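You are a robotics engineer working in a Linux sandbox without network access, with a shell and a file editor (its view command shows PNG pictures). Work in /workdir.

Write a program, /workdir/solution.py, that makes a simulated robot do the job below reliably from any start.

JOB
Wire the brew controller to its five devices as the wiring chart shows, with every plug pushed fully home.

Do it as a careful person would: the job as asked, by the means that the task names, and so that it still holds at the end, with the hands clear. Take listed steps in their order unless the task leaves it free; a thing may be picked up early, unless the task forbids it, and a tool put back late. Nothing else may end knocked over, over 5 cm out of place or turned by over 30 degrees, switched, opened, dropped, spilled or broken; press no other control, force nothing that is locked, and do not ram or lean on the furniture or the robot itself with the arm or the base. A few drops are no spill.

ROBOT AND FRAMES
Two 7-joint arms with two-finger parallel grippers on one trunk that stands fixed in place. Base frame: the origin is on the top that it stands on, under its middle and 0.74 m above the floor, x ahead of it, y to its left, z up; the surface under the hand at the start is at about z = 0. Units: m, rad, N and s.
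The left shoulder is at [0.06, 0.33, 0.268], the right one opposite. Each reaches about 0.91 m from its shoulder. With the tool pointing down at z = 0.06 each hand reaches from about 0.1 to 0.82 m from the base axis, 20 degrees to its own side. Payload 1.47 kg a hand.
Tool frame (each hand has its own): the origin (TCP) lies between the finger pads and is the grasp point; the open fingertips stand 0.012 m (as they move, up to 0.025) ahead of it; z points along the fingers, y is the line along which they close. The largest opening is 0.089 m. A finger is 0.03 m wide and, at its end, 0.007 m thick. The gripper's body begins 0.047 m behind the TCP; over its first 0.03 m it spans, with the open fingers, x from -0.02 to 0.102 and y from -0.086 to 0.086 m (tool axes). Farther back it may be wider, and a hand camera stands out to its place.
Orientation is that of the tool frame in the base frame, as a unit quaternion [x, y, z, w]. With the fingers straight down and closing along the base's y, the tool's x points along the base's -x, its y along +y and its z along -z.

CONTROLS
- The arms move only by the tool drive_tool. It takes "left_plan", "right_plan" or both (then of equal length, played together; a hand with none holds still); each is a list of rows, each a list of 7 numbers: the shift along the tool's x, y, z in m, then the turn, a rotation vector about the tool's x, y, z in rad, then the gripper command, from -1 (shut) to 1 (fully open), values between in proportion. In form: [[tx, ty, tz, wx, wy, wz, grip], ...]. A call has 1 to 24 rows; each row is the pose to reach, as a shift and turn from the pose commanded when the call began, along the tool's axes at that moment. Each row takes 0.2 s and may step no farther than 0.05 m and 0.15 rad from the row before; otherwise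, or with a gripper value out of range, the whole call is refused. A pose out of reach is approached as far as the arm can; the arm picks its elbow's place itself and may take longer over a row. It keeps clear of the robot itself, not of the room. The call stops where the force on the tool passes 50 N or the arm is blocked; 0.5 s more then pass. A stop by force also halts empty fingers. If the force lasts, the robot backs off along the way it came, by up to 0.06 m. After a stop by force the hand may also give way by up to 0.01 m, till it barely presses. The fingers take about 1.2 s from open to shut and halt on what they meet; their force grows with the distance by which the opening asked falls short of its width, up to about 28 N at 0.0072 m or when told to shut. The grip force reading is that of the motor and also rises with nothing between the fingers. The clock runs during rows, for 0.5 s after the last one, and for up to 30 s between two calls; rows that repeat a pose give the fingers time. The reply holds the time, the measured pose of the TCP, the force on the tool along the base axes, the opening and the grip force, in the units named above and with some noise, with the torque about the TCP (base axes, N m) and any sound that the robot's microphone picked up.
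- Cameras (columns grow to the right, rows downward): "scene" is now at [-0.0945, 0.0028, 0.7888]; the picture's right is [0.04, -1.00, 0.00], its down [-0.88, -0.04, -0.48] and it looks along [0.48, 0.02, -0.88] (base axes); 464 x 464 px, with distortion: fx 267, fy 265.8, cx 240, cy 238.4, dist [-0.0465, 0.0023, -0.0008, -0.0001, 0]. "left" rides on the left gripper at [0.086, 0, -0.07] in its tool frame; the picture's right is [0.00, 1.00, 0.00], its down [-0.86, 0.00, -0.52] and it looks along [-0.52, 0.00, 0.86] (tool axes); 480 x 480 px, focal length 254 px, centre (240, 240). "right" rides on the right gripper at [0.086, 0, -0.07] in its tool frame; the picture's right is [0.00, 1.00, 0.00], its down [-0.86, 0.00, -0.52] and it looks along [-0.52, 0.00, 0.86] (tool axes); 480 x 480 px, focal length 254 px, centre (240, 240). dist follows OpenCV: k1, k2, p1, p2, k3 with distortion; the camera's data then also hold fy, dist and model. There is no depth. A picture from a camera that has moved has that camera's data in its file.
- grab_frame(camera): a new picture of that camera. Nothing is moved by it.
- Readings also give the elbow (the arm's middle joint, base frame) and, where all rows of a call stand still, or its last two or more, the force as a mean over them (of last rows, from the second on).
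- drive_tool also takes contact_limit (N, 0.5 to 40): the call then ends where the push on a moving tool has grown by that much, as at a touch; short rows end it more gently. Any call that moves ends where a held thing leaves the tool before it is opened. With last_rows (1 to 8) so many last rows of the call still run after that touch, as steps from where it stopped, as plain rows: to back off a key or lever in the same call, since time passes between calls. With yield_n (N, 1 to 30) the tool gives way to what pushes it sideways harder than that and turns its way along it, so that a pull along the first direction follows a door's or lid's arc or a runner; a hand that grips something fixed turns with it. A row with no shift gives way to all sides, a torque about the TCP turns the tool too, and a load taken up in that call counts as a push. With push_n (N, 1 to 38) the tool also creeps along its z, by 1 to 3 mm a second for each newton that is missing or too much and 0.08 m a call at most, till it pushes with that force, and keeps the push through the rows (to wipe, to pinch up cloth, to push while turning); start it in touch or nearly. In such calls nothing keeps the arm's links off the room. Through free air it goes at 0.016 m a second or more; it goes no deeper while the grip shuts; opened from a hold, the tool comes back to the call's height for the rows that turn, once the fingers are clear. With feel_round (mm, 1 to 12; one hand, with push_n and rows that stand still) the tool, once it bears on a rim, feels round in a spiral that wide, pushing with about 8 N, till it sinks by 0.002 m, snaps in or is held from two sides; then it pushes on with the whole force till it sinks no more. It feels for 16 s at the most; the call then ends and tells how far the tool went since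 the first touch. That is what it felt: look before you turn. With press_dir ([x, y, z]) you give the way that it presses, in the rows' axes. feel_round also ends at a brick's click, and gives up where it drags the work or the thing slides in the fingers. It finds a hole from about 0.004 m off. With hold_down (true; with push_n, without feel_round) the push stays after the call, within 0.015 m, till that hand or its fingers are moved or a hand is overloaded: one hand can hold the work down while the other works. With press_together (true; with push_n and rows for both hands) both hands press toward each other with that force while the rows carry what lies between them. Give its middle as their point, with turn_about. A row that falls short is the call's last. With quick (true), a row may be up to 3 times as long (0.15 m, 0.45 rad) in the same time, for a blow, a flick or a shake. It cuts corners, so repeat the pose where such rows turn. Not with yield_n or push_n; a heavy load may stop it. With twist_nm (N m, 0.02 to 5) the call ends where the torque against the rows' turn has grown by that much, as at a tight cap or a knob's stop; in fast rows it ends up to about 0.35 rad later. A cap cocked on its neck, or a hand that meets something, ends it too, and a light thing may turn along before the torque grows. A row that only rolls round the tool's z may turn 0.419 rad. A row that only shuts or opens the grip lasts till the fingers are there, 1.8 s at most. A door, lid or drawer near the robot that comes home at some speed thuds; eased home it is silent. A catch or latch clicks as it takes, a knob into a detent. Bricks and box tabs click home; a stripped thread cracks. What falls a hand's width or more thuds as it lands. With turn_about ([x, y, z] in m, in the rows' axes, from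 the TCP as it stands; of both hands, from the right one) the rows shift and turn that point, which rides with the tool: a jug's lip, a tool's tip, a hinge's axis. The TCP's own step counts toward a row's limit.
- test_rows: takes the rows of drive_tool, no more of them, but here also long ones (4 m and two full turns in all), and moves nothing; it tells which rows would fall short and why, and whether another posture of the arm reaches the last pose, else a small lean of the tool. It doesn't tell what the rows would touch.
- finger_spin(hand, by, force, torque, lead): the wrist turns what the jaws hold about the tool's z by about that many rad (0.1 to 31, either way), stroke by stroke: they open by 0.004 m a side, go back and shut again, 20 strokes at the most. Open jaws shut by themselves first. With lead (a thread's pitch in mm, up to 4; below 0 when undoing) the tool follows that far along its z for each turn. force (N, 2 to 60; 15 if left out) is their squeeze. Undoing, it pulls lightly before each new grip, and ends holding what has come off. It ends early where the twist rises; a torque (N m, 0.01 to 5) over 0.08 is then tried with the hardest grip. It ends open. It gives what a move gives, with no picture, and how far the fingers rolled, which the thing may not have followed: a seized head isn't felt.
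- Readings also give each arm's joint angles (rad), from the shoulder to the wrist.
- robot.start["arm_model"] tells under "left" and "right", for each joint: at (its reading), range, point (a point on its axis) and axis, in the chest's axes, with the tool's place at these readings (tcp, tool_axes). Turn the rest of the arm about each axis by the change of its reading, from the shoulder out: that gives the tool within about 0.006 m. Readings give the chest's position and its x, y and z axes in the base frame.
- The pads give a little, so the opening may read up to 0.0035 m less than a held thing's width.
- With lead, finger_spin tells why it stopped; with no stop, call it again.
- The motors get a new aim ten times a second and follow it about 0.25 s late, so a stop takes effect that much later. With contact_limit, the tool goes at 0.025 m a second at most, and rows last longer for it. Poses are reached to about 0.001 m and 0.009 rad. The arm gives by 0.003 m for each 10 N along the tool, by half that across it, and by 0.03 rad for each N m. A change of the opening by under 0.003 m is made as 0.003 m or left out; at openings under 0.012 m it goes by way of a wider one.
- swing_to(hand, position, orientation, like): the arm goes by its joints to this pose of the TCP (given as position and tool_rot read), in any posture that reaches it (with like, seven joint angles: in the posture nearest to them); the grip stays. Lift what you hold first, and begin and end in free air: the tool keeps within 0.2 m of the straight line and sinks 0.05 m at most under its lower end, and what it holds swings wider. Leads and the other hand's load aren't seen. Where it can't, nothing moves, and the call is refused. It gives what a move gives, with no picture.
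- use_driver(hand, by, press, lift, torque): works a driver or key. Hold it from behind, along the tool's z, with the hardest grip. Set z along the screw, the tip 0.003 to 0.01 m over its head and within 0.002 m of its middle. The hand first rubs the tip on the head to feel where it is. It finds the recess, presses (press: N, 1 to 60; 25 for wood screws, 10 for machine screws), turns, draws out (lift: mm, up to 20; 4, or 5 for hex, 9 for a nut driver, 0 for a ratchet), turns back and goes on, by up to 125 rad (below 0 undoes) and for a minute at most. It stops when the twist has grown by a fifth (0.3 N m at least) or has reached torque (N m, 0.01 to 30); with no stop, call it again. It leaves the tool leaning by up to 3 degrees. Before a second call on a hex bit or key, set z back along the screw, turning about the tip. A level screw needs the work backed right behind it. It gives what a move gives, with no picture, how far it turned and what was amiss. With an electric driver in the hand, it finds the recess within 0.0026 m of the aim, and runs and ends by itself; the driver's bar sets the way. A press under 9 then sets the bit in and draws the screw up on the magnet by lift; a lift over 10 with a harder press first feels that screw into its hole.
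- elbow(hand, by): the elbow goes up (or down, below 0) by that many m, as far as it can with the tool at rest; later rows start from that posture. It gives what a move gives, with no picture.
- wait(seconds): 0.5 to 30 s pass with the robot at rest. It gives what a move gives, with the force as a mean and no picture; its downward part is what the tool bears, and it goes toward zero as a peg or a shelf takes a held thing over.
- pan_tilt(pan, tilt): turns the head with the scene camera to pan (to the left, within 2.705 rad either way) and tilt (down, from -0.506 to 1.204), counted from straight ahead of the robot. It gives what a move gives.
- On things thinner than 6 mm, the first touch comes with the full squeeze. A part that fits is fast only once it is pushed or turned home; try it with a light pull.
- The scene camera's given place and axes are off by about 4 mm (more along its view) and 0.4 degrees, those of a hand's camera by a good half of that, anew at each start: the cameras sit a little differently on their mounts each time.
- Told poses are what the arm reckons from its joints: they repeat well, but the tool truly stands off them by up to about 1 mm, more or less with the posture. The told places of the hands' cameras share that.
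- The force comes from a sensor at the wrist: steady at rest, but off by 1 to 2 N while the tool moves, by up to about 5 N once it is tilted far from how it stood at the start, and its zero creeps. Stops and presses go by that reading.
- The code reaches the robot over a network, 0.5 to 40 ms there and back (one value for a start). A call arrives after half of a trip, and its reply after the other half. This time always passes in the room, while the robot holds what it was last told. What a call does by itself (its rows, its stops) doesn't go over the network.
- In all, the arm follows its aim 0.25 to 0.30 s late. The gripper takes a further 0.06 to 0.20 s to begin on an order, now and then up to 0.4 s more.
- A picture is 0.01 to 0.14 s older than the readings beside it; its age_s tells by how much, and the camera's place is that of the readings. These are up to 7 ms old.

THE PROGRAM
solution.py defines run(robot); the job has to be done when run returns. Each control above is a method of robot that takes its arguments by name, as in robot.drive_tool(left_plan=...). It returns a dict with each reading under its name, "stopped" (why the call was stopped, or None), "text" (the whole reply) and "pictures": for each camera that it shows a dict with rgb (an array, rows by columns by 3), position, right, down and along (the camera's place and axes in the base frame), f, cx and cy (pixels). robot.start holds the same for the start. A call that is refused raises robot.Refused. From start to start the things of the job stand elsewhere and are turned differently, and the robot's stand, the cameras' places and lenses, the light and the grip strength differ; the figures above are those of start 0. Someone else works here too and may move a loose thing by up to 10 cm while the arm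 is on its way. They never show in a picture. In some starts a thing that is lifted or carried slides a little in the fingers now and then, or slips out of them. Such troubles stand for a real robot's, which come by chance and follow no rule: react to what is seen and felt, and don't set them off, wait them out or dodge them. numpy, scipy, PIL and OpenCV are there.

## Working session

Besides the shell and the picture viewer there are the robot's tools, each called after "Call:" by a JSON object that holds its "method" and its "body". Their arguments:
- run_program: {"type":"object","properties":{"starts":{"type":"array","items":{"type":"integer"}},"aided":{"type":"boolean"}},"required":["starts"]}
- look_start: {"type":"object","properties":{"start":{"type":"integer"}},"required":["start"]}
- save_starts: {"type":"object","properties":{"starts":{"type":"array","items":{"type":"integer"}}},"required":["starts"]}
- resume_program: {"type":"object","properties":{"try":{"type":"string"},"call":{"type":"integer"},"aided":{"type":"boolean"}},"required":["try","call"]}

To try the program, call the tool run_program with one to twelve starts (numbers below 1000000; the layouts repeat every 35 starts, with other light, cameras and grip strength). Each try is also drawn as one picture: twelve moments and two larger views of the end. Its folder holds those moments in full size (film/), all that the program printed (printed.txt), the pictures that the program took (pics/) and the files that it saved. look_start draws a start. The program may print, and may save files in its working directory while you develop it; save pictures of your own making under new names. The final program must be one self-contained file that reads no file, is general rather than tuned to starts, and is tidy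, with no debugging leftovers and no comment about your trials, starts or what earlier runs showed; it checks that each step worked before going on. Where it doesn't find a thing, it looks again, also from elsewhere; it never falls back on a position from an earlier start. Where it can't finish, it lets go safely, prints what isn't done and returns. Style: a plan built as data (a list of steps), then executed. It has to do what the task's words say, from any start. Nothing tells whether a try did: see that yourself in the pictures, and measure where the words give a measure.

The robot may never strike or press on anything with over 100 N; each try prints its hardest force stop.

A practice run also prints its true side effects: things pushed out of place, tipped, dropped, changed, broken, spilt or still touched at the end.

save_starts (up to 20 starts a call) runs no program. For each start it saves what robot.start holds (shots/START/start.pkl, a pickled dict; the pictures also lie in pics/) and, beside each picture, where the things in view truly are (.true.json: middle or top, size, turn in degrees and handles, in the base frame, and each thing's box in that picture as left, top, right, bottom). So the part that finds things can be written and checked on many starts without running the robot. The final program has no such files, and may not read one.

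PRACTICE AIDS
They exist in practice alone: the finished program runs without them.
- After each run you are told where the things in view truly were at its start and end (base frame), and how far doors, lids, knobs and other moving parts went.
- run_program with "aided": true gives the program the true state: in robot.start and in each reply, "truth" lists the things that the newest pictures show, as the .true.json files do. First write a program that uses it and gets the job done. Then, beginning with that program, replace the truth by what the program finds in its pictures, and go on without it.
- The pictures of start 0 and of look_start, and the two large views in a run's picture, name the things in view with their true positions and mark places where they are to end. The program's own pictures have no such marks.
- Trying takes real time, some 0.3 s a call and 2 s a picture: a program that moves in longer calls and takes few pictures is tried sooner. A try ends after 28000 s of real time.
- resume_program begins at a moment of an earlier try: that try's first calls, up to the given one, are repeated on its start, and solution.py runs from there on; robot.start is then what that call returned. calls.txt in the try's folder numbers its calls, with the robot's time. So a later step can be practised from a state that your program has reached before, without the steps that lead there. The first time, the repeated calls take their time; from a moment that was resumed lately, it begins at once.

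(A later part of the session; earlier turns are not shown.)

```bash
cd /workdir && cat build.sh && wc -l parts/* && cat parts/00_head* parts/05_data* parts/10_geometry*
```

```text
#!/bin/bash
# build.sh [experiment.py]  : dev build with recorder;  build.sh final : clean build
cd /workdir
if [ "$1" = final ]; then cat parts/*.py | grep -v '# DEV$' > solution.py
else cat parts/*.py devparts/recorder.py $@ > solution.py; echo -e "\nrun = recorded(run)" >> solution.py; fi
python -m py_compile solution.py && wc -l solution.py
   16 parts/00_head.py
   89 parts/05_data.py
  130 parts/10_geometry.py
   60 parts/20_board.py
   47 parts/25_holes.py
  252 parts/30_table.py
  250 parts/40_holds.py
  124 parts/50_chain.py
  145 parts/55_arm.py
  431 parts/70_job.py
 1544 total
"""Wires the brew controller to its five devices, one plug after the other.

The board that carries the devices is found in the pictures, and the sockets' holes fix its place and the
hand cameras' mounts. The plan is a list of steps, a plug and a socket each. Before each step the hands look
the table over and the steps that are left are put in the order that buries the fewest plugs under cords.
A plug that can't be taken cleanly where it lies is first shifted to a free place.
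"""
from dataclasses import dataclass, field, replace
from functools import lru_cache

import cv2
import numpy as np
from scipy import ndimage
from scipy.optimize import least_squares
from scipy.spatial.transform import Rotation

# ---------------------------------------------------------------- the things of the job
# Lengths are in metres. The board's frame stands on the table below the middle of the controller's face,
# with x into the face and y to the left.

# The wiring chart: each lead with its two sockets, the left one first.
WIRING = {
    "red": ("HEATER", "controller HEAT"),
    "black": ("BATTERY", "controller POWER"),
    "yellow": ("controller TEMP", "TEMP"),
    "blue": ("controller pH", "pH"),
    "white": ("controller FAN", "FAN"),
}
# Each socket's place along the board, and the kind of plug that it takes.
SOCKETS = {
    "BATTERY": (0.290, "barrel"), "HEATER": (0.178, "barrel"),
    "controller HEAT": (0.074, "barrel"), "controller POWER": (0.037, "barrel"),
    "controller TEMP": (0.0, "jack"), "controller pH": (-0.037, "jack"), "controller FAN": (-0.074, "usb"),
    "FAN": (-0.152, "usb"), "TEMP": (-0.232, "jack"), "pH": (-0.302, "jack"),
}
SOCKET_Z = 0.0415


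@dataclass(frozen=True)
class Kind:
    """A kind of plug: the body's width, the metal tip's length and width, the socket's hole."""
    width: float
    tip: float
    tip_width: float
    hole: tuple
    flat: bool = False


KINDS = {
    "barrel": Kind(0.013, 0.011, 0.0055, (0.0063, 0.0063)),
    "jack": Kind(0.013, 0.015, 0.0035, (0.0044, 0.0044)),
    "usb": Kind(0.017, 0.011, 0.012, (0.0135, 0.0056), flat=True),
}
BODY, NECK, CORD_LENGTH = 0.025, 0.010, 0.41
PLUG_Z, NECK_WIDTH, CORD_WIDTH = 0.0065, 0.007, 0.005
# How far a lying plug's nose dips, by the height of its cord just behind the neck.
NOSE_DIP = ([0.0085, 0.009, 0.026, 0.037, 0.05], [0.0, 0.07, 0.38, 0.58, 0.8])

# What the hands keep off, in the board's frame: x from, x to, y from, y to, top.
WALL_Y, BELLS_Y = -0.555, 0.372
PLATE = (0.0, 0.11, -0.34, 0.335, 0.073)
FIXTURES = [
    PLATE,
    (0.018, 0.038, -0.24, -0.224, 0.135),  # the TEMP probe
    (0.018, 0.038, -0.31, -0.294, 0.14),   # the pH probe
    (0.11, 0.5, -0.6, 0.6, 0.09),          # the chart, which leans back
    (0.16, 0.5, -0.6, 0.6, 0.3),
    (-0.5, -0.045, BELLS_Y, 0.5, 0.04),    # bells and lids
    (-0.5, 0.5, 0.5, 1.0, 0.3),            # taller things beside them
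    (-1.0, 1.0, -1.0, WALL_Y, 2.0),
]
# The height that a swinging hand keeps, over the board's x.
SKYLINE = ([-0.02, 0.02, 0.07, 0.1, 0.24, 0.25], [0.07, 0.17, 0.17, 0.3, 0.3, 2.0])

# ---------------------------------------------------------------- the robot

WIDEST, FINGERTIP = 0.089, 0.0254
FINGER_ROW = 258  # a hand's picture shows no finger above this row
HAND_CORNERS = [(0, 0.05, -0.02), (0, -0.05, -0.02), (-0.11, 0, 0.05), (0.02, 0.086, 0.047), (0.02, -0.086, 0.047)]
# Undersides of the hand above its fingers: x from, x to, half width, height over the TCP.
HAND_PARTS = [(-0.008, 0.008, 0.045, 0.02), (-0.008, 0.008, 0.063, 0.033), (-0.03, 0.025, 0.054, 0.048),
              (-0.113, -0.03, 0.025, 0.065), (-0.037, 0.037, 0.054, 0.08), (0.03, 0.057, 0.025, 0.08)]
REST = {"left": [-0.35, -0.45, 0.1, 2.0, 0.05, 1.6, -2.6], "right": [-0.15, -0.45, 0.2, 2.0, 0.1, 1.6, -2.6]}
RAISED = [0.1, -0.4, 0.5, 2.1]
SHOULDER, FOLDED = (0.06, 0.33), 0.228  # an arm is folded right up when its hand is this near its shoulder

# Where the TCP is when the fingers have a plug's body or neck, from the body's front, and what speaks against each.
GRIPS = {-0.020: 0.0, -0.026: 0.15, -0.032: 0.4, -0.0425: 0.8}
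# How much wider than a thing the fingers come down round it.
PLAYS = {0.011: 0.0, 0.006: 0.2}
# Where the fingers may come down, from the hold: they sweep raised cords aside, or comb low ones off the plug.
ENTRIES = {(0.0, 0.0, 0.0): 0.0,
           **{(0.0, y, 0.013): 0.25 + 12 * abs(y) for y in (-0.034, -0.022, -0.012, 0.012, 0.022, 0.034)},
           **{(x, 0.0, 0.013): 0.3 + 12 * abs(x) for x in (-0.04, -0.02, 0.02, 0.04)},
           **{(x, 0.0, 0.0): 0.9 + 15 * abs(x) for x in (-0.03, -0.015, 0.015, 0.03)}}
CARRY_Z, SWING_Z, CLEAR_Z = 0.09, 0.18, 0.27
FIRM_PUSH, HARDEST_PUSH = 18.0, 38.0
LEAST_BODY = 0.0117  # fingers that close farther than this hold a neck or a cord
MOST_TRIES = 12


def kind_of(colour):
    return KINDS[SOCKETS[WIRING[colour][0]][1]]


# ---------------------------------------------------------------- geometry

# A hand's pose has the axes ahead, left and up when its fingers point down; DOWN turns them into the tool's.
DOWN = np.diag([-1.0, 1.0, -1.0])
UP = np.array([0.0, 0.0, 1.0])


def unit(v):
    return v / np.linalg.norm(v)


def wrap(angle):
    return (angle + np.pi) % (2 * np.pi) - np.pi


def ramp(value, low, high):
    return np.clip((value - low) / (high - low), 0, 1)


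def turn(axis, angle):
    x, y, z = axis
    k = np.array([[0, -z, y], [z, 0, -x], [-y, x, 0]])
    return np.eye(3) + np.sin(angle) * k + (1 - np.cos(angle)) * k @ k


def rotvec(rot):
    return Rotation.from_matrix(rot).as_rotvec()


def heading(yaw=0.0, pitch=0.0, roll=0.0):
    """Axes (ahead, left, up) of a thing turned by yaw, with its nose raised by pitch."""
    return turn(UP, yaw) @ turn((0, 1, 0), -pitch) @ turn((1, 0, 0), roll)


@dataclass
class Pose:
    p: np.ndarray
    rot: np.ndarray

    def __matmul__(self, other):
        return Pose(self.at(other.p), self.rot @ other.rot)

    def at(self, points):
        return self.p + np.asarray(points, float) @ self.rot.T

    def local(self, points):
        return (np.asarray(points, float) - self.p) @ self.rot

    def inverse(self):
        return Pose(-self.p @ self.rot, self.rot.T)

    def shifted(self, by):
        return Pose(self.p + by, self.rot)

    def at_height(self, z):
        return Pose(np.array([self.p[0], self.p[1], z]), self.rot)

    def towards(self, other, share):
        swing = Rotation.from_rotvec(share * rotvec(self.rot.T @ other.rot)).as_matrix()
        return Pose(self.p + share * (other.p - self.p), self.rot @ swing)

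    def distance(self, other):
        return np.linalg.norm(other.p - self.p), np.linalg.norm(rotvec(self.rot.T @ other.rot))

    @property
    def yaw(self):
        return np.arctan2(-self.rot[0, 1], self.rot[1, 1])

    @property
    def pitch(self):
        return np.arcsin(self.rot[2, 0])

    @property
    def level(self):
        return Pose(self.p, heading(self.yaw))


def placed(x, y, z, yaw=0.0, pitch=0.0, roll=0.0):
    return Pose(np.array([x, y, z], float), heading(yaw, pitch, roll))


class View:
    """One picture with the place of its camera; `mount` corrects the told place."""

    def __init__(self, picture, side=None, hand=None, mount=None):
        self.rgb = np.ascontiguousarray(picture["rgb"], np.float32)
        axes = np.array([picture[k] for k in ("right", "down", "along")], float).T
        self.told = Pose(np.array(picture["position"], float), Rotation.from_matrix(axes).as_matrix())
        self.focal = np.array([picture["f"], picture.get("fy", picture["f"])])
        self.centre = np.array([picture["cx"], picture["cy"]]) - 0.5
        self.dist = picture.get("dist")
        self.side, self.hand = side, hand
        self.remount(np.zeros(6) if mount is None else mount)

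    def remount(self, mount):
        self.eye = self.told @ Pose(mount[:3], Rotation.from_rotvec(mount[3:6]).as_matrix())

    def project(self, points):
        local = self.eye.local(points)
        xy = local[..., :2] / np.maximum(local[..., 2:], 1e-3)
        if self.dist is not None:
            k1, k2, p1, p2, k3 = self.dist
            x, y = np.clip(xy[..., 0], -2, 2), np.clip(xy[..., 1], -2, 2)
            r2 = x * x + y * y
            gain = 1 + r2 * (k1 + r2 * (k2 + r2 * k3))
            xy = np.stack([x * gain + 2 * p1 * x * y + p2 * (r2 + 2 * x * x),
                           y * gain + p1 * (r2 + 2 * y * y) + 2 * p2 * x * y], -1)
        return self.centre + self.focal * xy

    def shows(self, pixels, rim=2):
        size = np.array(self.rgb.shape[1::-1])
        return np.all((pixels >= rim) & (pixels <= size - 1 - rim), -1)

    def sample(self, pixels, image=None, method=cv2.INTER_LINEAR):
        """Values of the picture (or of a map of its size) at a 2-d array of pixels."""
        image = self.rgb if image is None else image
        return cv2.remap(image, pixels.astype(np.float32), None, method, borderMode=cv2.BORDER_REPLICATE)


def mesh(*axes):
    """All combinations of the given values, with the combination along the last axis."""
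    return np.stack(np.meshgrid(*[np.atleast_1d(a) for a in axes], indexing="ij"), -1).astype(float)


def tones(rgb):
    """Log brightness, red against green and yellow against blue: shade changes only the first."""
    r, g, b = np.moveaxis(np.log(np.asarray(rgb, np.float32) + 8), -1, 0)
    return np.stack([(r + g + b) / 3, r - g, (r + g) / 2 - b], -1)
```

```bash
cd /workdir && cat parts/70_job*
```

```text
# ---------------------------------------------------------------- doing the job

# Places along the board and turns of the hand from which the sockets' holes are looked at.
HOLE_VIEWS = [("left", 0.23, 0.2), ("left", 0.04, -0.35), ("left", 0.04, 0.45),
              ("right", -0.23, -0.3), ("right", -0.04, 0.3), ("right", -0.04, -0.45)]
# Places from which the table is looked over, and those that are added in turn while something isn't found.
SURVEY = [(-0.03, y, 0.24) for y in (0.25, 0.0, -0.25)]
SEARCHES = [[], [(-0.02, y, 0.19) for y in (0.32, 0.13, -0.13, -0.32)],
            [(-0.13, y, 0.24) for y in (0.3, 0.1, -0.1, -0.3)]]


@dataclass
class Move:
    """How an arm gets to a hold, and where it lays the plug down; with no place, the plug goes into its socket."""
    arm: Arm
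    route: list
    hold: Hold
    way_out: list
    place: Pose
    clutter: Clutter


def way_down(hold, place):
    """A slanting way down, which lays the plug out ahead of the hold."""
    ahead = np.interp(hold.back, (0, 0.08, 0.16), (0, 0.08, 0))
    return [lifted(place.level.shifted(ahead * hold.plug.pose.level.rot[:, 0])), place]


def way_in(socket, front):
    """The hand's poses above the socket, before it and with the plug home; `front` is the plug in the hand."""
    tip = KINDS[SOCKETS[socket][1]].tip
    above, before, home = [placed(x, SOCKETS[socket][0], SOCKET_Z) @ front.inverse()
                           for x in (-tip - 0.024, -tip - 0.009, 0.0)]
    return [above.shifted(0.03 * UP), before, home]


def in_hand(hand, plug):
    """Where the fingers have a plug once they have closed on it and so brought it into line."""
    x, _, z = hand.local(plug.p)
    return placed(x, 0, z, 0, plug.pitch - hand.pitch)


class Bench:
    """The two arms, the plan, and what is known of the board."""

    def __init__(self, robot, plan):
        self.robot, self.plan = robot, plan
        self.arms = {side: Arm(robot, side) for side in ("left", "right")}
        self.busy = "left"
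        self.board = None
        self.mirages = []

    @property
    def seated(self):
        return [step.socket for step in self.plan if step.state != LOOSE]

    # ---- looking

    def use(self, side):
        """An arm to work with, once the other is out of its way."""
        self.arms["right" if side == "left" else "left"].retire(self.board)
        self.busy = side
        self.arms[side].rise(self.board)
        return self.arms[side]

    def view_from(self, pose, sides):
        """A picture by the first of the arms that can bring its hand to a pose."""
        for side in sides:
            route = self.arms[side].best_route([self.board @ pose], self.board)[1]
            if route:
                arm = self.use(side)
                arm.follow(route)
                arm.drive([arm.pose])
                return arm.look()
        raise Setback("no arm can look from there")

    def view_down(self, place):
        """A picture of the table from a place, by the arm that is out already unless the other is much nearer."""
        y = self.board.at(place)[1] + (0.13 if self.busy == "left" else -0.13)
        return self.view_from(placed(*place, 0, -0.25), ("left", "right") if y > 0 else ("right", "left"))

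    def find_sockets(self):
        """Finds the board roughly, from farther off if need be, and then exactly by its sockets' holes."""
        views = [View(picture) for picture in self.robot.start["pictures"].values()]
        for pan in (None, 0.0, 0.35, -0.35):
            if pan is not None:
                for arm in self.arms.values():
                    arm.retire(self.board)
                self.robot.pan_tilt(pan=pan, tilt=0.95)
                views.append(View(self.robot.grab_frame(camera="scene")["pictures"]["scene"]))
            self.board, match = find_board(views)
            if match < 0.45:
                continue
            self.robot.tag = 'holes'  # DEV
            close = [self.view_from(placed(0, y, 0, yaw) @ placed(-0.045, 0, 0.115, 0, 0.3), [side])
                     for side, y, yaw in HOLE_VIEWS]
            self.board, mounts, holes = fit_board(close, self.board)
            say('board', match, self.board.p, self.board.yaw, len(holes))  # DEV
            if all(sum(side == seer for seer, _ in holes) >= 4 for side in self.arms):
                for side, arm in self.arms.items():
                    arm.mount = mounts[side]
                return
        raise Setback("the sockets are not to be found")

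    def take_stock(self, places):
        """Looks the table and the sockets over, and brings each step up to date."""
        self.robot.tag = 'survey'  # DEV
        places = sorted(places, key=lambda place: place[1], reverse=self.busy == "left")
        views = {place: self.view_down(place) for place in places}
        sights = [Sight(views[place], self.board, SOCKET_Z) for place in SURVEY]
        for step in self.plan:
            self.check_seat(step, sights)
        self.match_plugs([Sight(view, self.board) for view in views.values()])

    def check_seat(self, step, sights):
        """Compares a step's socket with what is known of it; a second look decides where the two differ."""
        def seen(sights):
            plug = plug_at(sights, step.colour, step.socket)
            if plug is None:
                return LOOSE, None
            return HOME if step.state == HOME and -plug.pose.p[0] < step.leeway else HALF_IN, plug

        if not step.offered:
            return
        state, step.plug = seen(sights)
        if state != step.state:
            self.robot.tag = 'seat'  # DEV
            say('  doubt', self.robot.n, step.socket, step.state, '->', state, step.plug and (step.plug.pose.p[0], step.plug.score))  # DEV
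            place = (-0.02, np.clip(SOCKETS[step.socket][0], -0.28, 0.28), 0.19)
            step.state, step.plug = seen([Sight(self.view_down(place), self.board, SOCKET_Z)])
            say('  again', step.state, step.plug and (step.plug.pose.p[0], step.plug.score))  # DEV
        if step.state == LOOSE:
            step.fall_back()

    def loose_plugs(self, sights, colour):
        return loose_plugs(sights, colour, [socket for socket in WIRING[colour] if socket in self.seated])

    def match_plugs(self, sights):
        """Gives each open step the loose plug on its socket's side, where one is seen."""
        for colour in WIRING:
            steps = [step for step in self.plan if step.colour == colour and step.state == LOOSE]
            plugs = self.loose_plugs(sights, colour) if steps else []
            plugs.sort(key=lambda plug: sum(m.colour == colour and m.apart(plug) < 0.008 for m in self.mirages))
            for step, plug in zip(steps, sorted(plugs[:len(steps)], key=lambda plug: -plug.middle[1]) + [None, None]):
                step.plug = plug

    def inspect(self, step):
        """Measures how a step's plug lies, from both sides and, after a miss, from farther back as well."""
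        self.robot.tag = 'side ' + step.colour  # DEV
        (x, y, _), across = step.plug.middle, step.plug.pose.level.rot[:, 1] * (0.05, 0.11, 0)
        across *= np.sign(across[1] + 1e-9) * (1 if self.busy == "left" else -1)
        centre = np.array([min(x + 0.04, -abs(across[0])), np.clip(y, -0.28, 0.28), 0.19])
        places = [centre + across, centre - across] + [(max(x - 0.06, -0.13), centre[1], 0.24)] * (step.misses > 0)
        sights = [Sight(self.view_down(place), self.board) for place in places]
        plugs = [measure(sights, plug) for plug in self.loose_plugs(sights, step.colour)
                 if plug.apart(step.plug) < 0.02]
        plugs = [plug for plug in plugs if plug.score > 0.42]
        if not plugs:
            self.mirages.append(step.plug)
            raise Setback("the plug is not where it was seen")
        step.plug = max(plugs, key=lambda plug: plug.score - 20 * plug.apart(step.plug))
        return sights

    # ---- choosing

    def choose(self, step, sights):
        """The best way on for a step: straight into the socket, or to a free place first."""
        clutter, options = Clutter(sights, step.plug), []
        for hold in holds_of(step.plug, cord_course(sights, step.plug)):
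            failures = sum(hold.entrance.distance(hand)[0] < 0.01 for hand in step.failed_holds)
            cost = hold.cost + 5 * clutter.mess(hold) + 1.5 * failures
            options.append((cost + 2 + 0.6 * step.shifts, hold, True))
            if hold.firm:
                options.append((cost, hold, False))
        best, least, tried = None, np.inf, []
        for cost, hold, shift in sorted(options, key=lambda option: option[0]):
            if cost + 0.7 > least:
                break
            folded = fold_room(self.board.at([hold.hand.p, hold.entrance.p])).min() < 0
            sort = shift, hold.backwards, round(hold.hand.yaw, 1), folded
            if sort in tried or min(hand_room(p, hold.opening, self.seated) for p in (hold.hand, hold.entrance)) < 0.002:
                continue
            way_out, freed = hold.way_out(clutter.covers(hold), self.board, self.seated)
            if not (shift or freed):
                continue
            tried.append(sort)
            place = free_place(clutter, hold, step.shift_wanted(), self.board, self.seated) if shift else None
            way = [hold.lookout.at_height(max(hold.lookout.p[2], SWING_Z)), hold.entrance, hold.hand, *way_out,
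                   *(way_down(hold, place) if shift else way_in(step.socket, in_hand(hold.hand, step.plug.pose)))]
            for arm in self.arms.values():
                strain, route = arm.best_route([self.board @ pose for pose in way], self.board)
                if cost + strain < least:
                    best, least = Move(arm, route, hold, way_out, place, clutter), cost + strain
        if best is None:
            raise Setback("no hand can get at the plug")
        dev_choice(self, best, least)  # DEV
        return best

    def approach(self, step):
        """Brings a hand over the plug, and settles on a move by what its camera sees from there."""
        sights = self.inspect(step)
        move = self.choose(step, sights)
        for last in (False, False, True):
            arm, aim = self.use(move.arm.side), move.hold
            arm.follow(move.route)
            arm.opening = aim.opening
            arm.move(self.board @ aim.lookout)
            arm.fingers(aim.opening)
            self.robot.tag = 'close ' + step.colour  # DEV
            sight = Sight(arm.look(), self.board)
            if aim.back < 0.1 and sight.sees(step.plug.middle):
                fit, score = settle([sight], step.colour, step.plug.fit)
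                if score < 0.25 or np.linalg.norm((fit - step.plug.fit)[:3]) > 0.006:
                    step.failed_holds.append(aim.entrance)
                    raise Setback("the plug is no longer where it was seen")
            if last:
                return move
            sights.append(sight)
            step.plug = measure(sights, step.plug)
            dev_error(self, step.plug)  # DEV
            move = self.choose(step, sights)
            far, angle = aim.hand.distance(move.hold.hand)
            if move.arm is arm and far < 0.03 and angle < 0.5 and move.route[-1][5] * arm.joints[5] > 0:
                return move

    # ---- handling

    def grasp(self, arm, hold):
        """Closes the fingers on a hold; tells where the plug's front sits in the hand."""
        self.robot.tag = 'take'  # DEV
        arm.opening, arm.heard = hold.opening, []
        arm.move(self.board @ hold.entrance.at_height(CARRY_Z + 0.02), within=0.001)
        arm.fingers(hold.opening)
        for pose in (hold.entrance, hold.hand.at_height(hold.entrance.p[2]), hold.hand):
            if arm.pose.distance(self.board @ pose)[0] > 0.002 and arm.glide(self.board @ pose, 0.04, contact_limit=4):
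                arm.drive([arm.pose.shifted(0.001 * UP)])
                break
        hand, plug = self.board.inverse() @ arm.pose, hold.plug.pose
        if hand.distance(hold.hand)[0] > 0.005:
            raise Setback("the fingers can't get down round the lead")
        arm.fingers(0)
        say('  gap', arm.gap, hold.hand.local(hand.p))  # DEV
        on_body = LEAST_BODY < arm.gap < 0.019
        if not (0.002 < arm.gap < 0.0105 if hold.back else on_body or 0.0058 < arm.gap < 0.0085):
            raise Setback("the fingers don't hold the lead as they should")
        if on_body and abs(plug.p[2] - PLUG_Z) < 0.001 and not kind_of(hold.plug.colour).flat:
            plug = plug.at_height(arm.gap / 2)
        front = in_hand(hand, plug)
        if not on_body:
            front.p[0] = max(front.p[0], -min(GRIPS))
        return front

    def draw_out(self, move):
        """Lifts a held lead; where another cord holds the fingers back, they give way to it and go up."""
        arm = move.arm
        drawn = arm.creep(self.board @ move.way_out[0], 4)
        if not (drawn and arm.creep(self.board @ move.way_out[1], 4)):
            arm.give_way(self.board)
            arm.rise(self.board, CARRY_Z, attempts=3)
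        if not drawn and not move.place and move.clutter.covers(move.hold):
            raise Setback("another cord may still lie on the plug")

    def lay_down(self, arm, hold, place):
        self.robot.tag = 'lay'  # DEV
        above, below = way_down(hold, place)
        if not arm.creep(self.board @ Pose(above.p, place.rot)):
            below = lifted(self.board.inverse() @ arm.pose).at_height(place.p[2])
        arm.creep(self.board @ below.shifted(0.002 * UP), 4)

    def insert(self, arm, step, front):
        """Brings the held plug into its socket and pushes until it has snapped in and goes no deeper."""
        kind, mouth = kind_of(step.colour), socket_pose(self.board, step.socket)
        tip = front @ placed(kind.tip, 0, 0)
        above, before, home = [self.board @ pose for pose in way_in(step.socket, front)]
        self.robot.tag = 'carry'  # DEV
        if not (arm.creep(above, 7 + 2 * min(step.misses, 2)) and arm.creep(before)):
            raise Setback("something holds the lead back")
        step.offered = True
        arm.move(before, 0.05, within=0.0003)
        self.robot.tag = 'ready ' + step.colour; arm.look(); self.robot.tag = 'push'  # DEV
        zero = arm.force, arm.torque
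        arm.glide(home, 0.012, contact_limit=3)
        dev_state(arm, mouth, tip, zero, 'touch')  # DEV
        if mouth.local(arm.pose.at(tip.p))[0] < kind.tip - 0.007:
            arm.drive([arm.pose] * 3, feel_round=4, push_n=8, press_dir=[-1, 0, 0])
            dev_state(arm, mouth, tip, zero, 'felt')  # DEV
        if mouth.local(arm.pose.at(tip.p))[0] < 0.002 or not self.push(arm, mouth, tip, zero):
            arm.glide(arm.pose.shifted(before.p - home.p), 0.03, contact_limit=35)
            raise Setback("the plug doesn't go home")
        step.state, step.clicked = HOME, True

    @staticmethod
    def push(arm, mouth, tip, zero):
        """Pushes on, giving way sideways and to a plug that sits tilted; tells whether the plug snapped in."""
        def load():
            force, torque = (arm.force - zero[0]) @ mouth.rot, (arm.torque - zero[1]) @ mouth.rot
            return force, torque + np.cross(mouth.local(arm.pose.p) - (0.003, 0, 0), force)

        pivot, snapped = tip @ placed(-0.008, 0, 0), False
        tilt = (arm.pose @ tip).pitch
        tilt *= abs(tilt) > 0.07
        for _ in range(20):
            start, (force, moment) = mouth.local(arm.pose.at(pivot.p)), load()
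            if abs(moment[1]) > 0.1 and not snapped:
                tilt = np.clip(tilt - np.copysign(0.04, moment[1]), tip.pitch - 0.16, min(tip.pitch + 0.55, 0.32))
            aim = start + (0.002, *np.clip(0.00015 * force[1:], -0.001, 0.001))
            arm.drive([mouth @ placed(*aim, 0, tilt) @ pivot.inverse()])
            depth, push = mouth.local(arm.pose.at(pivot.p))[0], -load()[0][0]
            snapped = any("snap" in sound for sound in arm.heard)
            if push > HARDEST_PUSH or (snapped and push > FIRM_PUSH and depth - start[0] < 0.0004):
                break
            if mouth.local(arm.pose.p)[0] > -0.016 or depth > 0.018:
                break
        dev_state(arm, mouth, tip, zero, 'pushed')  # DEV
        for _ in range(4):
            if np.linalg.norm(arm.force - zero[0]) > 2.5:
                arm.drive([arm.pose.shifted(0.00022 * (arm.force - zero[0]))])
        return snapped

    def press_home(self, step):
        """Pushes a plug that stands out of its socket. If it won't go, it was home or has to come out again."""
        kind, mouth = kind_of(step.colour), socket_pose(self.board, step.socket)
        hold = Hold(step.plug, step.plug.pose @ placed(max(GRIPS), 0, FINGERTIP - 0.004), kind.width, max(PLAYS), 0)
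        way = [self.board @ pose for pose in (hold.hand.at_height(SWING_Z), hold.hand)]
        routes = {side: arm.best_route(way, self.board) for side, arm in self.arms.items()}
        arm = self.use(min(routes, key=lambda side: routes[side][0]))
        arm.follow(arm.best_route(way, self.board)[1])
        try:
            tip = self.grasp(arm, hold) @ placed(kind.tip, 0, 0)
            snapped = self.push(arm, mouth, tip, (arm.force, arm.torque))
            if not snapped and not step.clicked:
                outside = hold.hand @ placed(-0.05, 0, 0)
                if not arm.glide(self.board @ outside, 0.03, contact_limit=35):
                    arm.glide(self.board @ outside.at_height(FINGERTIP + 0.004), 0.06, contact_limit=4)
                raise Setback("the plug doesn't go home")
            step.state, step.clicked = HOME, True
            if not snapped:
                step.leeway += 0.0015
        except Setback:
            if arm.opening == 0 and arm.gap < 0.002:
                step.fall_back()
            raise
        finally:
            self.let_go(arm, hold)

    def let_go(self, arm, hold):
        self.robot.tag = 'letgo'  # DEV
        held = arm.gap if arm.opening == 0 else 0.0
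        arm.fingers(max(held, hold.width if hold.back else kind_of(hold.plug.colour).width) + 0.009)
        arm.rise(self.board, CLEAR_Z)

    def fetch(self, step):
        """Takes a loose plug to its socket, or to a free place if it can't be held well enough for that."""
        move = self.approach(step)
        arm, hold = move.arm, move.hold
        try:
            front = self.grasp(arm, hold)
            if not move.place and kind_of(step.colour).flat and arm.gap < LEAST_BODY:
                raise Setback("the fingers have missed the plug's body")
            self.draw_out(move)
            if move.place:
                self.lay_down(arm, hold, move.place)
                step.shifts += 1
            else:
                self.insert(arm, step, front)
        except Setback:
            step.failed_holds.append(hold.entrance)
            if arm.opening == 0 and arm.gap > 0.002 and arm.pose.p[2] > hold.hand.p[2] + 0.012:
                arm.glide(self.board @ lifted(self.board.inverse() @ arm.pose), 0.08, contact_limit=8)
                self.lay_down(arm, hold, free_place(move.clutter, hold, np.zeros(3), self.board, self.seated))
            raise
        finally:
            self.let_go(arm, hold)

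    # ---- following the plan

    def next_step(self):
        """The step to work on now, or None where no open step's plug is in sight."""
        steps = [step for step in self.plan if step.state != HOME and step.plug and step.tries < MOST_TRIES]
        return next(iter([step for step in steps if step.state == HALF_IN] or easiest_order(steps)), None)

    def attempt(self, step):
        """One try at a step. A plug that has just been laid down comes next; one that keeps failing has to wait."""
        say('==', self.robot.n, step.colour, step.socket, step.plug.pose.p[:2], round(step.plug.pose.yaw, 2), 'HALF' * (step.state == HALF_IN), 'unseen', [s.socket for s in self.plan if not s.plug])  # DEV
        try:
            (self.fetch if step.state == LOOSE else self.press_home)(step)
            step.urgency = 4 - step.shifts
            say('SEATED', self.robot.n, self.seated)  # DEV
        except Setback as setback:
            print(f"The {step.colour} plug for {step.socket} needs another try: {setback}.")
            step.urgency = 4 - 2 * (step.misses + 1) ** 2
        step.tries += 1

    def work(self):
        """Goes on until the pictures show every plug home, or nothing more can be done."""
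        fruitless = 0
        while fruitless < 2 * len(SEARCHES):
            try:
                self.take_stock(SURVEY + SEARCHES[fruitless % len(SEARCHES)])
            except Setback as setback:
                print(f"Looking again: {setback}.")
                fruitless += 1
                continue
            if all(step.state == HOME for step in self.plan):
                say('seat', self.robot.n, *[(s.socket, round(float(s.plug.pose.p[0]), 4), round(float(s.plug.score), 2)) for s in self.plan])  # DEV
                return
            step = self.next_step()
            fruitless = 0 if step else fruitless + 1
            if step:
                self.attempt(step)

    def stand_back(self):
        for arm in self.arms.values():
            try:
                arm.retire(self.board)
            except Setback as setback:
                print(f"The {arm.side} arm stays where it is: {setback}.")


def run(robot):
    plan = [Step(colour, socket) for colour, sockets in WIRING.items() for socket in sockets]
    bench = Bench(robot, plan)
    try:
        bench.find_sockets()
        bench.work()
    except Setback as setback:
        print(f"Stopping: {setback}.")
    bench.stand_back()
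    undone = [f"Not done: the {step.colour} lead is {step.state} {step.socket}." for step in plan if step.state != HOME]
    print("\n".join(undone) or "All ten plugs are home.")
```

```bash
cd /workdir && cat parts/40_holds* parts/50_chain*
```

```text
# ---------------------------------------------------------------- where to take a lead, and where to lay it

@dataclass(eq=False)
class Hold:
    """A way to take a lead, in the board's frame; `back` is how far behind the plug it has the cord."""
    plug: Plug
    hand: Pose
    width: float
    play: float
    cost: float
    entry: tuple = (0.0, 0.0, 0.0)
    back: float = 0.0
    backwards: bool = False

    @property
    def opening(self):
        return self.width + self.play

    @property
    def firm(self):
        """Whether the plug can be pushed into its socket with this hold; a flat one would roll in a neck hold."""
        return not (self.back or self.backwards or (self.width == NECK_WIDTH and kind_of(self.plug.colour).flat))

    @property
    def entrance(self):
        return self.hand.shifted(self.hand.level.rot @ self.entry)

    @property
    def lookout(self):
        """The hand's pose above the hold from which its camera sees both the hold and the plug."""
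        return self.hand.level.at_height(0.15 + 1.2 * min(self.back, 0.1))

    def way_out(self, covered, board, seated):
        """The hand's poses that draw the plug back and lift it, and whether that frees it of a cord that covers it."""
        wanted = 0.055 if self.back else 0.025
        if covered and self.firm:
            wanted = kind_of(self.plug.colour).tip - self.plug.pose.local(self.hand.p)[0] - 0.002
        for pull in (wanted, 0.012, 0.0):
            pose = self.hand.shifted(self.hand.level.rot @ (pull if self.backwards else -pull, self.entry[1], 0.002))
            if hand_room(pose, self.width, seated) > 0.002 and fold_room(board.at(pose.p)) > 0:
                break
        return [pose, lifted(pose)], pull == wanted or not covered


def lifted(hand):
    """The pose to which a hand rises from the table: back from the board, and high enough to turn."""
    return Pose(np.array([min(hand.p[0], -0.06), hand.p[1], CARRY_Z]), hand.rot)


def hand_room(hand, opening, seated):
    """The room that a hand leaves to the fixtures and to the plugs in the sockets."""
    parts = [(-0.015, 0.015, opening / 2 + 0.007, -FINGERTIP), (-0.008, 0.008, opening / 2 + 0.014, -0.015),
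             (-0.015, 0.015, opening / 2 + 0.007, 0.015)]
    points = np.concatenate([mesh(np.linspace(x0, x1, 7), np.linspace(-half, half, 11), z).reshape(-1, 3)
                             for x0, x1, half, z in parts + HAND_PARTS])
    x, y, z = hand.at(points).T
    plugs = [(-BODY - NECK - 0.01, 0.0, SOCKETS[socket][0] - 0.009, SOCKETS[socket][0] + 0.009, SOCKET_Z + PLUG_Z)
             for socket in seated]
    room = min(np.max([x0 - x, x - x1, y0 - y, y - y1, z - top], 0).min() for x0, x1, y0, y1, top in FIXTURES + plugs)
    return min(room, z[points[:, 2] > 0].min() - 0.015)


def fold_room(points):
    """How much nearer to a shoulder a hand at these points of the base frame may come."""
    return np.linalg.norm(np.abs(points[..., :2]) - SHOULDER, axis=-1) - FOLDED


def footprint(hand, opening):
    """The spots that the fingers come down on or close over, weighted so that a cord across them sums to about 1."""
    spots = mesh(np.arange(-0.017, 0.0171, CELL), np.arange(-0.024, 0.0241, CELL), 0).reshape(-1, 3)
    weights = np.interp(np.abs(spots[:, 1]) - opening / 2, (0, 0.002, 0.007, 0.009), (1, 0.5, 0.4, 0))
    return hand.level.at(spots), weights / 160


class Clutter:
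    """Where leads lie round a plug, as if seen straight from above: close to the table, and higher up."""
    REACH = 0.24

    def __init__(self, sights, plug):
        self.corner = plug.middle[:2] - self.REACH
        cells = mesh(*[c + np.arange(0, 2 * self.REACH, CELL) for c in self.corner], 0)[:, :, 0]
        layers = [cv2.dilate(np.max(list(sight.without(plug).values()), 0), disc(3)) for sight in sights]
        layers = [np.where(sight.seen, layer, np.float32(2)) for sight, layer in zip(sights, layers)]
        heights = np.arange(0.002, 0.06, 0.002)
        filled = np.array([np.min([sight.read(layer, cells + z * UP, 2) for sight, layer in zip(sights, layers)], 0)
                           for z in heights])
        self.seen = filled[0] <= 1
        filled[filled > 1] = 0
        filled[:6] += 2 * cv2.morphologyEx(filled[2:6].min(0), cv2.MORPH_OPEN, disc(9))
        self.low, self.from_level = filled[:7].max(0), np.maximum.accumulate(filled[::-1])[::-1]

    def above(self, height):
        return self.from_level[np.clip(int(height / 0.002) - 1, 0, len(self.from_level) - 1)]

    def covers(self, hold):
        """Whether another cord lies across the part of the plug that is ahead of the fingers."""
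        plug = hold.plug.pose
        ahead = np.arange(plug.local(hold.entrance.p)[0] + 0.012, kind_of(hold.plug.colour).tip + 0.002, CELL)
        return len(ahead) > 0 and read(self.above(0), self.corner, plug.at(mesh(ahead, 0, 0)[:, 0, 0])).max() > 0.5

    def mess(self, hold):
        """How much is in the way of a hold, less what its entry pushes aside."""
        def amount(layer, hand):
            spots, weights = footprint(hand, hold.opening)
            return read(layer, self.corner, spots) @ weights

        if hold.entry[2]:
            return amount(self.above(0.017), hold.entrance) + amount(self.low, hold.hand)
        layer = self.above(hold.hand.p[2] - FINGERTIP - 0.004)
        return amount(layer, hold.entrance) + 0.1 * amount(layer, hold.hand)


def holds_of(plug, course):
    """The holds on a plug's body and neck, those along its cord, and some of them with the hand turned round."""
    lean = min(0.0, plug.pose.pitch + 0.35)
    holds = []
    for grip, cost in GRIPS.items():
        hand = placed(*plug.pose.at((grip, 0, 0)), plug.pose.yaw, lean)
        corner = FINGERTIP * np.cos(lean) + 0.015 * np.abs(np.sin(lean))
        height = corner + max(0.0026 - 0.004 * abs(lean), plug.middle[2] - 0.022)
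        hand = hand @ placed(0, 0, (height - hand.p[2]) / np.cos(lean))
        width = kind_of(plug.colour).width if grip > -BODY - NECK else NECK_WIDTH
        holds += [Hold(plug, hand, width, play, cost + tight + detour, entry)
                  for play, tight in PLAYS.items() for entry, detour in ENTRIES.items()]
    course = np.vstack([plug.pose.at([(-BODY - NECK + x, 0, 0) for x in (0.004, 0)]), course])
    for index in range(5, len(course) - 7, 2):
        (x, y, z), way = course[index - 3:index + 4].mean(0), course[index - 3] - course[index + 3]
        hand = placed(x, y, FINGERTIP + max(0.0005, z - 0.011), np.arctan2(way[1], way[0]))
        holds.append(Hold(plug, hand, CORD_WIDTH, max(PLAYS), 0.03 * index + 20 * abs(way[2]), back=NECK + 0.004 * index))
    half_turn = placed(0, 0, 0, np.pi)
    return holds + [replace(hold, hand=hold.hand @ half_turn, cost=hold.cost + 1, backwards=True)
                    for hold in holds if not any(hold.entry)]


def free_place(clutter, hold, wish, board, seated):
    """The hand's pose that lays a held plug on bare table, shifted about as wished and turned towards the board."""
    plug = hold.plug.pose.level
    room = ndimage.distance_transform_edt(clutter.seen & (clutter.above(0) < 0.4)).astype(np.float32) * CELL
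    most = 0.5 if hold.back else 1.2
    turned = Pose(plug.p, heading(plug.yaw - np.clip(plug.yaw, -most, most) * np.any(wish)))
    hand = turned @ plug.inverse() @ (hold.hand.at_height(FINGERTIP + 0.0005) if hold.back else hold.hand)
    shifts = mesh(np.arange(-0.12, 0.121, 0.005), np.arange(-0.12, 0.121, 0.005), 0).reshape(-1, 3)
    fronts = plug.p + shifts
    clear = np.min([read(room, clutter.corner, turned.at((x, 0, 0)) + shifts) for x in (0.005, -0.015, -0.035)], 0)
    cost = 60 * np.maximum(0.02 - clear, 0) + 15 * np.linalg.norm(shifts - wish, axis=1)
    cost += 25 * np.maximum(fronts[:, 0] + 0.045, 0) + 30 * np.maximum(np.abs(fronts[:, 1] + 0.01) - 0.32, 0)
    cost += 60 * np.maximum(0.02 - fold_room(board.at(hand.p + shifts)), 0) + 30 * np.maximum(-0.2 - fronts[:, 0], 0)
    cost += 40 * np.maximum(0.22 - board.at(hand.p + shifts)[:, 0], 0)
    for socket in set(seated) & set(WIRING[hold.plug.colour]):
        stretch = np.linalg.norm((hand.p + shifts)[:, :2] - (0, SOCKETS[socket][0]), axis=1)
        cost += 40 * np.maximum(stretch + hold.back + 0.13 - CORD_LENGTH, 0)
    places = (hand.shifted(shifts[index]) for index in np.argsort(cost))
    return next((place for place in places if hand_room(place, hold.opening, seated) > 0.008), hold.hand)


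# ---------------------------------------------------------------- the plan

LOOSE, HALF_IN, HOME = "not in", "not fully home in", "home in"


@dataclass(eq=False)
class Step:
    """One plug of a lead that is to go into one socket."""
    colour: str
    socket: str
    state: str = LOOSE
    offered: bool = False  # the plug has been put to the socket, so it may be in it
    clicked: bool = False
    leeway: float = 0.0027  # a plug that seems to stand out by more is pushed again
    plug: Plug = None
    tries: int = 0
    shifts: int = 0
    urgency: int = 0
    failed_holds: list = field(default_factory=list)

    @property
    def misses(self):
        """The tries so far that have got the plug nowhere."""
        return self.tries - self.shifts

    def fall_back(self):
        """Notes that the socket has been found empty."""
        self.state, self.offered, self.clicked = LOOSE, False, False

    def shift_wanted(self):
        """Away from the board and a little towards the socket, which keeps the cord from twisting."""
        aside = np.clip(SOCKETS[self.socket][0] - self.plug.middle[1], -0.02, 0.02)
        return np.array([-0.045, aside, 0]) * (1 + 0.4 * self.shifts)


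def drape(first, second):
    """The likely course of a cord between two plugs."""
    t = np.linspace(0, 1, 40)[:, None]
    weights = np.hstack([(1 - t) ** 3, 3 * t * (1 - t) ** 2, 3 * t * t * (1 - t), t ** 3])
    for reach in np.arange(0.02, 0.3, 0.01):
        ends = [end.at([(0, 0, 0), (-BODY - NECK - reach, 0, 0)])[:, :2] for end in (first, second)]
        course = weights @ np.vstack([ends[0], ends[1][::-1]])
        if np.linalg.norm(np.diff(course, axis=0), axis=1).sum() > CORD_LENGTH + BODY:
            break
    return course


def covered(plug):
    """For each lead, how much of it lies over a plug."""
    spots, weights = footprint(plug.pose @ placed(max(GRIPS), 0, 0), 0.026)
    return {colour: plug.sight.read(layer, spots) @ weights for colour, layer in plug.sight.without(plug).items()}


def riders(plug):
    """The leads that lie across a plug's cord and would be dragged along with it."""
    return {colour for colour, layer in plug.sight.soft.items() if colour != plug.colour and len(plug.cord)
            and read(layer, plug.sight.corner, plug.cord[:50]).max() > 0.55}


def easiest_order(steps):
    """The steps in the order that leaves each plug least covered by cords when its turn comes."""
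    leads = {colour: frozenset(step for step in steps if step.colour == colour) for colour in WIRING}
    lying, riding = {step: covered(step.plug) for step in steps}, {step: riders(step.plug) for step in steps}

    @lru_cache(None)
    def course(colour, left):
        loose = {step.socket: step.plug.pose for step in left}
        return drape(*[loose.get(socket) or placed(0, SOCKETS[socket][0], 0) for socket in WIRING[colour]])

    @lru_cache(None)
    def cover(step, colour, left):
        if left == leads[colour]:
            return min(1.3 * lying[step][colour], 1.0)
        cord, upset = course(colour, left), 0.0
        if colour == step.colour:
            twisted = cord[0, 1] < cord[-1, 1]
            upset = 5 * max(np.linalg.norm(cord[0] - cord[-1]) - 0.15, 0) + 0.3 * twisted
            cord = cord[15:] if step.socket == WIRING[colour][0] else cord[:-15]
        near = np.interp(np.linalg.norm(cord - step.plug.middle[:2], axis=1).min(), (0.02, 0.06), (1, 0))
        return upset + near * np.interp(step.plug.middle[0], (-0.12, -0.06), (0.9, 1.2))

    @lru_cache(None)
    def best(left):
        options = []
        for step in (step for step in steps if step in left):
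            cost, order = best(left - {step})
            cost = 0.97 * cost + sum(cover(step, colour, left & leads[colour]) for colour in WIRING)
            cost += 0.3 * sum(other.colour in riding[step] for other in left)
            cost += 0.12 * sum(len(left & lead) == 1 for lead in leads.values() if step not in lead)
            options.append((cost - 0.1 * len(left) * step.urgency, [step] + order))
        return min(options, key=lambda option: option[0], default=(0.0, []))

    return best(frozenset(steps))[1]


# ---------------------------------------------------------------- postures

class Chain:
    """An arm's joints, to foresee which posture a move will lead to."""

    def __init__(self, start, side):
        model, chest = start["arm_model"][side], np.array(start["chest position"])
        self.zero = np.array(model["at"])
        self.points = np.array(model["point"]) + chest
        self.axes = np.array([unit(np.array(a)) for a in model["axis"]])
        self.tool = Pose(model["tcp"] + chest, Rotation.from_matrix(np.array(model["tool_axes"]).T).as_matrix() @ DOWN)
        self.low, self.high = (np.array(model["range"]) + (0.03, -0.03)).T
        self.sense = self.axes[0, 2]

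    def forward(self, q):
        """The tool's pose, and a point and the direction of each joint's axis."""
        rot, shift, points, axes = np.eye(3), np.zeros(3), [], []
        for point, axis, angle in zip(self.points, self.axes, q - self.zero):
            points.append(rot @ point + shift)
            axes.append(rot @ axis)
            rot = rot @ turn(axis, angle)
            shift = points[-1] - rot @ point
        return Pose(shift, rot) @ self.tool, np.array(points), np.array(axes)

    def linearise(self, q, goal):
        tool, points, axes = self.forward(q)
        error = np.r_[goal.p - tool.p, rotvec(goal.rot @ tool.rot.T)]
        return np.vstack([np.cross(axes, tool.p - points).T, axes.T]), error

    def solve(self, q, goal, limited=True):
        """The posture nearest to q that reaches the goal, or None."""
        for _ in range(40):
            jac, error = self.linearise(q, goal)
            if np.abs(error).max() < 3e-4:
                return q
            free = np.ones(7)
            for _ in range(2):
                step = free * (jac.T @ np.linalg.solve((jac * free) @ jac.T + 1e-5 * np.eye(6), error))
                stuck = ((q <= self.low) & (step < 0)) | ((q >= self.high) & (step > 0))
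                if not (limited and stuck.any()):
                    break
                free[stuck] = 0
            q = q + step * min(1.0, 0.3 / (np.abs(step).max() + 1e-9))
            if limited:
                q = np.clip(q, self.low, self.high)
        return None

    def trace(self, q, poses):
        """The postures along straight moves through the poses, or None."""
        trail, here = [q], self.forward(q)[0]
        for goal in poses:
            far, angle = here.distance(goal)
            for share in np.linspace(0, 1, 2 + int(max(far / 0.04, angle / 0.15)))[1:]:
                q = self.solve(q, here.towards(goal, share))
                if q is None or np.abs(q - trail[-1]).max() > 0.7:
                    return None
                trail.append(q)
            here = goal
        return trail

    def postures(self, goal):
        """Elbow-up postures that reach the goal: the wrist either way round, the elbow leaning more or less."""
        way = goal.p - self.points[0]
        towards = self.sense * np.arctan2(way[1], way[0])
        found = []
        for seed in ([towards, 0.1, 0, 2.3, 0, 0.7, np.pi], [towards, 0.5, 0, 1.7, np.pi, -0.9, 0]):
            middle = self.solve(np.array(seed), goal, limited=False)
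            if middle is not None:
                found += [middle] + self.leanings(middle, goal, 1) + self.leanings(middle, goal, -1)
        found = [np.r_[wrap(q[:3]), q[3], wrap(q[4:])] for q in found]
        return [q for q in found if np.all((q > self.low) & (q < self.high))]

    def leanings(self, q, goal, sign):
        """Postures met while the elbow swings to one side and the tool stays."""
        found, way = [], sign * np.eye(7)[0]
        first = last = self.forward(q)[1][3]
        for _ in range(30):
            null = np.linalg.svd(self.linearise(q, goal)[0])[2][-1]
            way = null * np.sign(null @ way)
            q = self.solve(q + 0.15 * way, goal, limited=False)
            if q is None:
                break
            elbow = self.forward(q)[1][3]
            if np.linalg.norm(elbow - first) > 0.18:
                break
            if np.linalg.norm(elbow - last) > 0.02:
                found.append(q)
                last = elbow
        return found

    def clearance(self, q, board):
        """Room between the arm's widest parts and the side wall."""
        tool, points, axes = self.forward(q)
        parts = [points[3] - 0.09 * self.sense * axes[3], points[5] - 0.07 * self.sense * axes[5],
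                 points[6], *tool.at([(-0.07, 0, 0.08), (0, 0.04, 0.02), (0, -0.04, 0.02)])]
        return board.local(parts)[:, 1].min() - WALL_Y - 0.057

    def swings_clear(self, postures, board):
        """Whether swings through the postures keep off the wall and above all that is on the table."""
        least = min(0.012, self.clearance(postures[0], board) - 0.002)
        for here, there in zip(postures, postures[1:]):
            for q in np.linspace(here, there, 3 + int(np.abs(there - here).max() / 0.15))[1:-1]:
                x, _, z = board.local(self.forward(q)[0].at(HAND_CORNERS)).T
                if self.clearance(q, board) < least or np.any(z < np.interp(x, *SKYLINE)):
                    return False
        return True

    def strain(self, trail, board):
        """What speaks against a run of postures; infinite where it can't be done."""
        if trail is None:
            return np.inf
        q = np.array(trail)
        room = min(self.clearance(posture, board) for posture in q)
        straightest, tightest = q[:, 3].min(), q[:, 3].max()
        if room < 0.015 or straightest < 0.75 or tightest > 3.115 or (len(q) > 1 and np.abs(q[:, 5]).min() < 0.15):
            return np.inf
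        lean = max(0.0, 0.5 - self.forward(q[-1])[1][3, 2])
        across = max(self.sense * self.forward(posture)[0].p[1] for posture in (q[0], q[-1]))
        return (30 * max(0.0, 0.06 - room) + 1.5 * max(0.0, 1.4 - straightest) + 6 * max(0.0, tightest - 3.0)
                + 3 * lean + 4 * max(0.0, np.abs(q[:, [4, 6]]).max() - 2.85) + 0.3 * (q[0, 5] < 0)
                + 15 * max(0.0, across - 0.1) + 0.3 * across
                + 0.05 * np.abs(q[:, 2]).max() + 0.1 * np.abs(np.diff(q[:, :3], axis=0)).sum())
```

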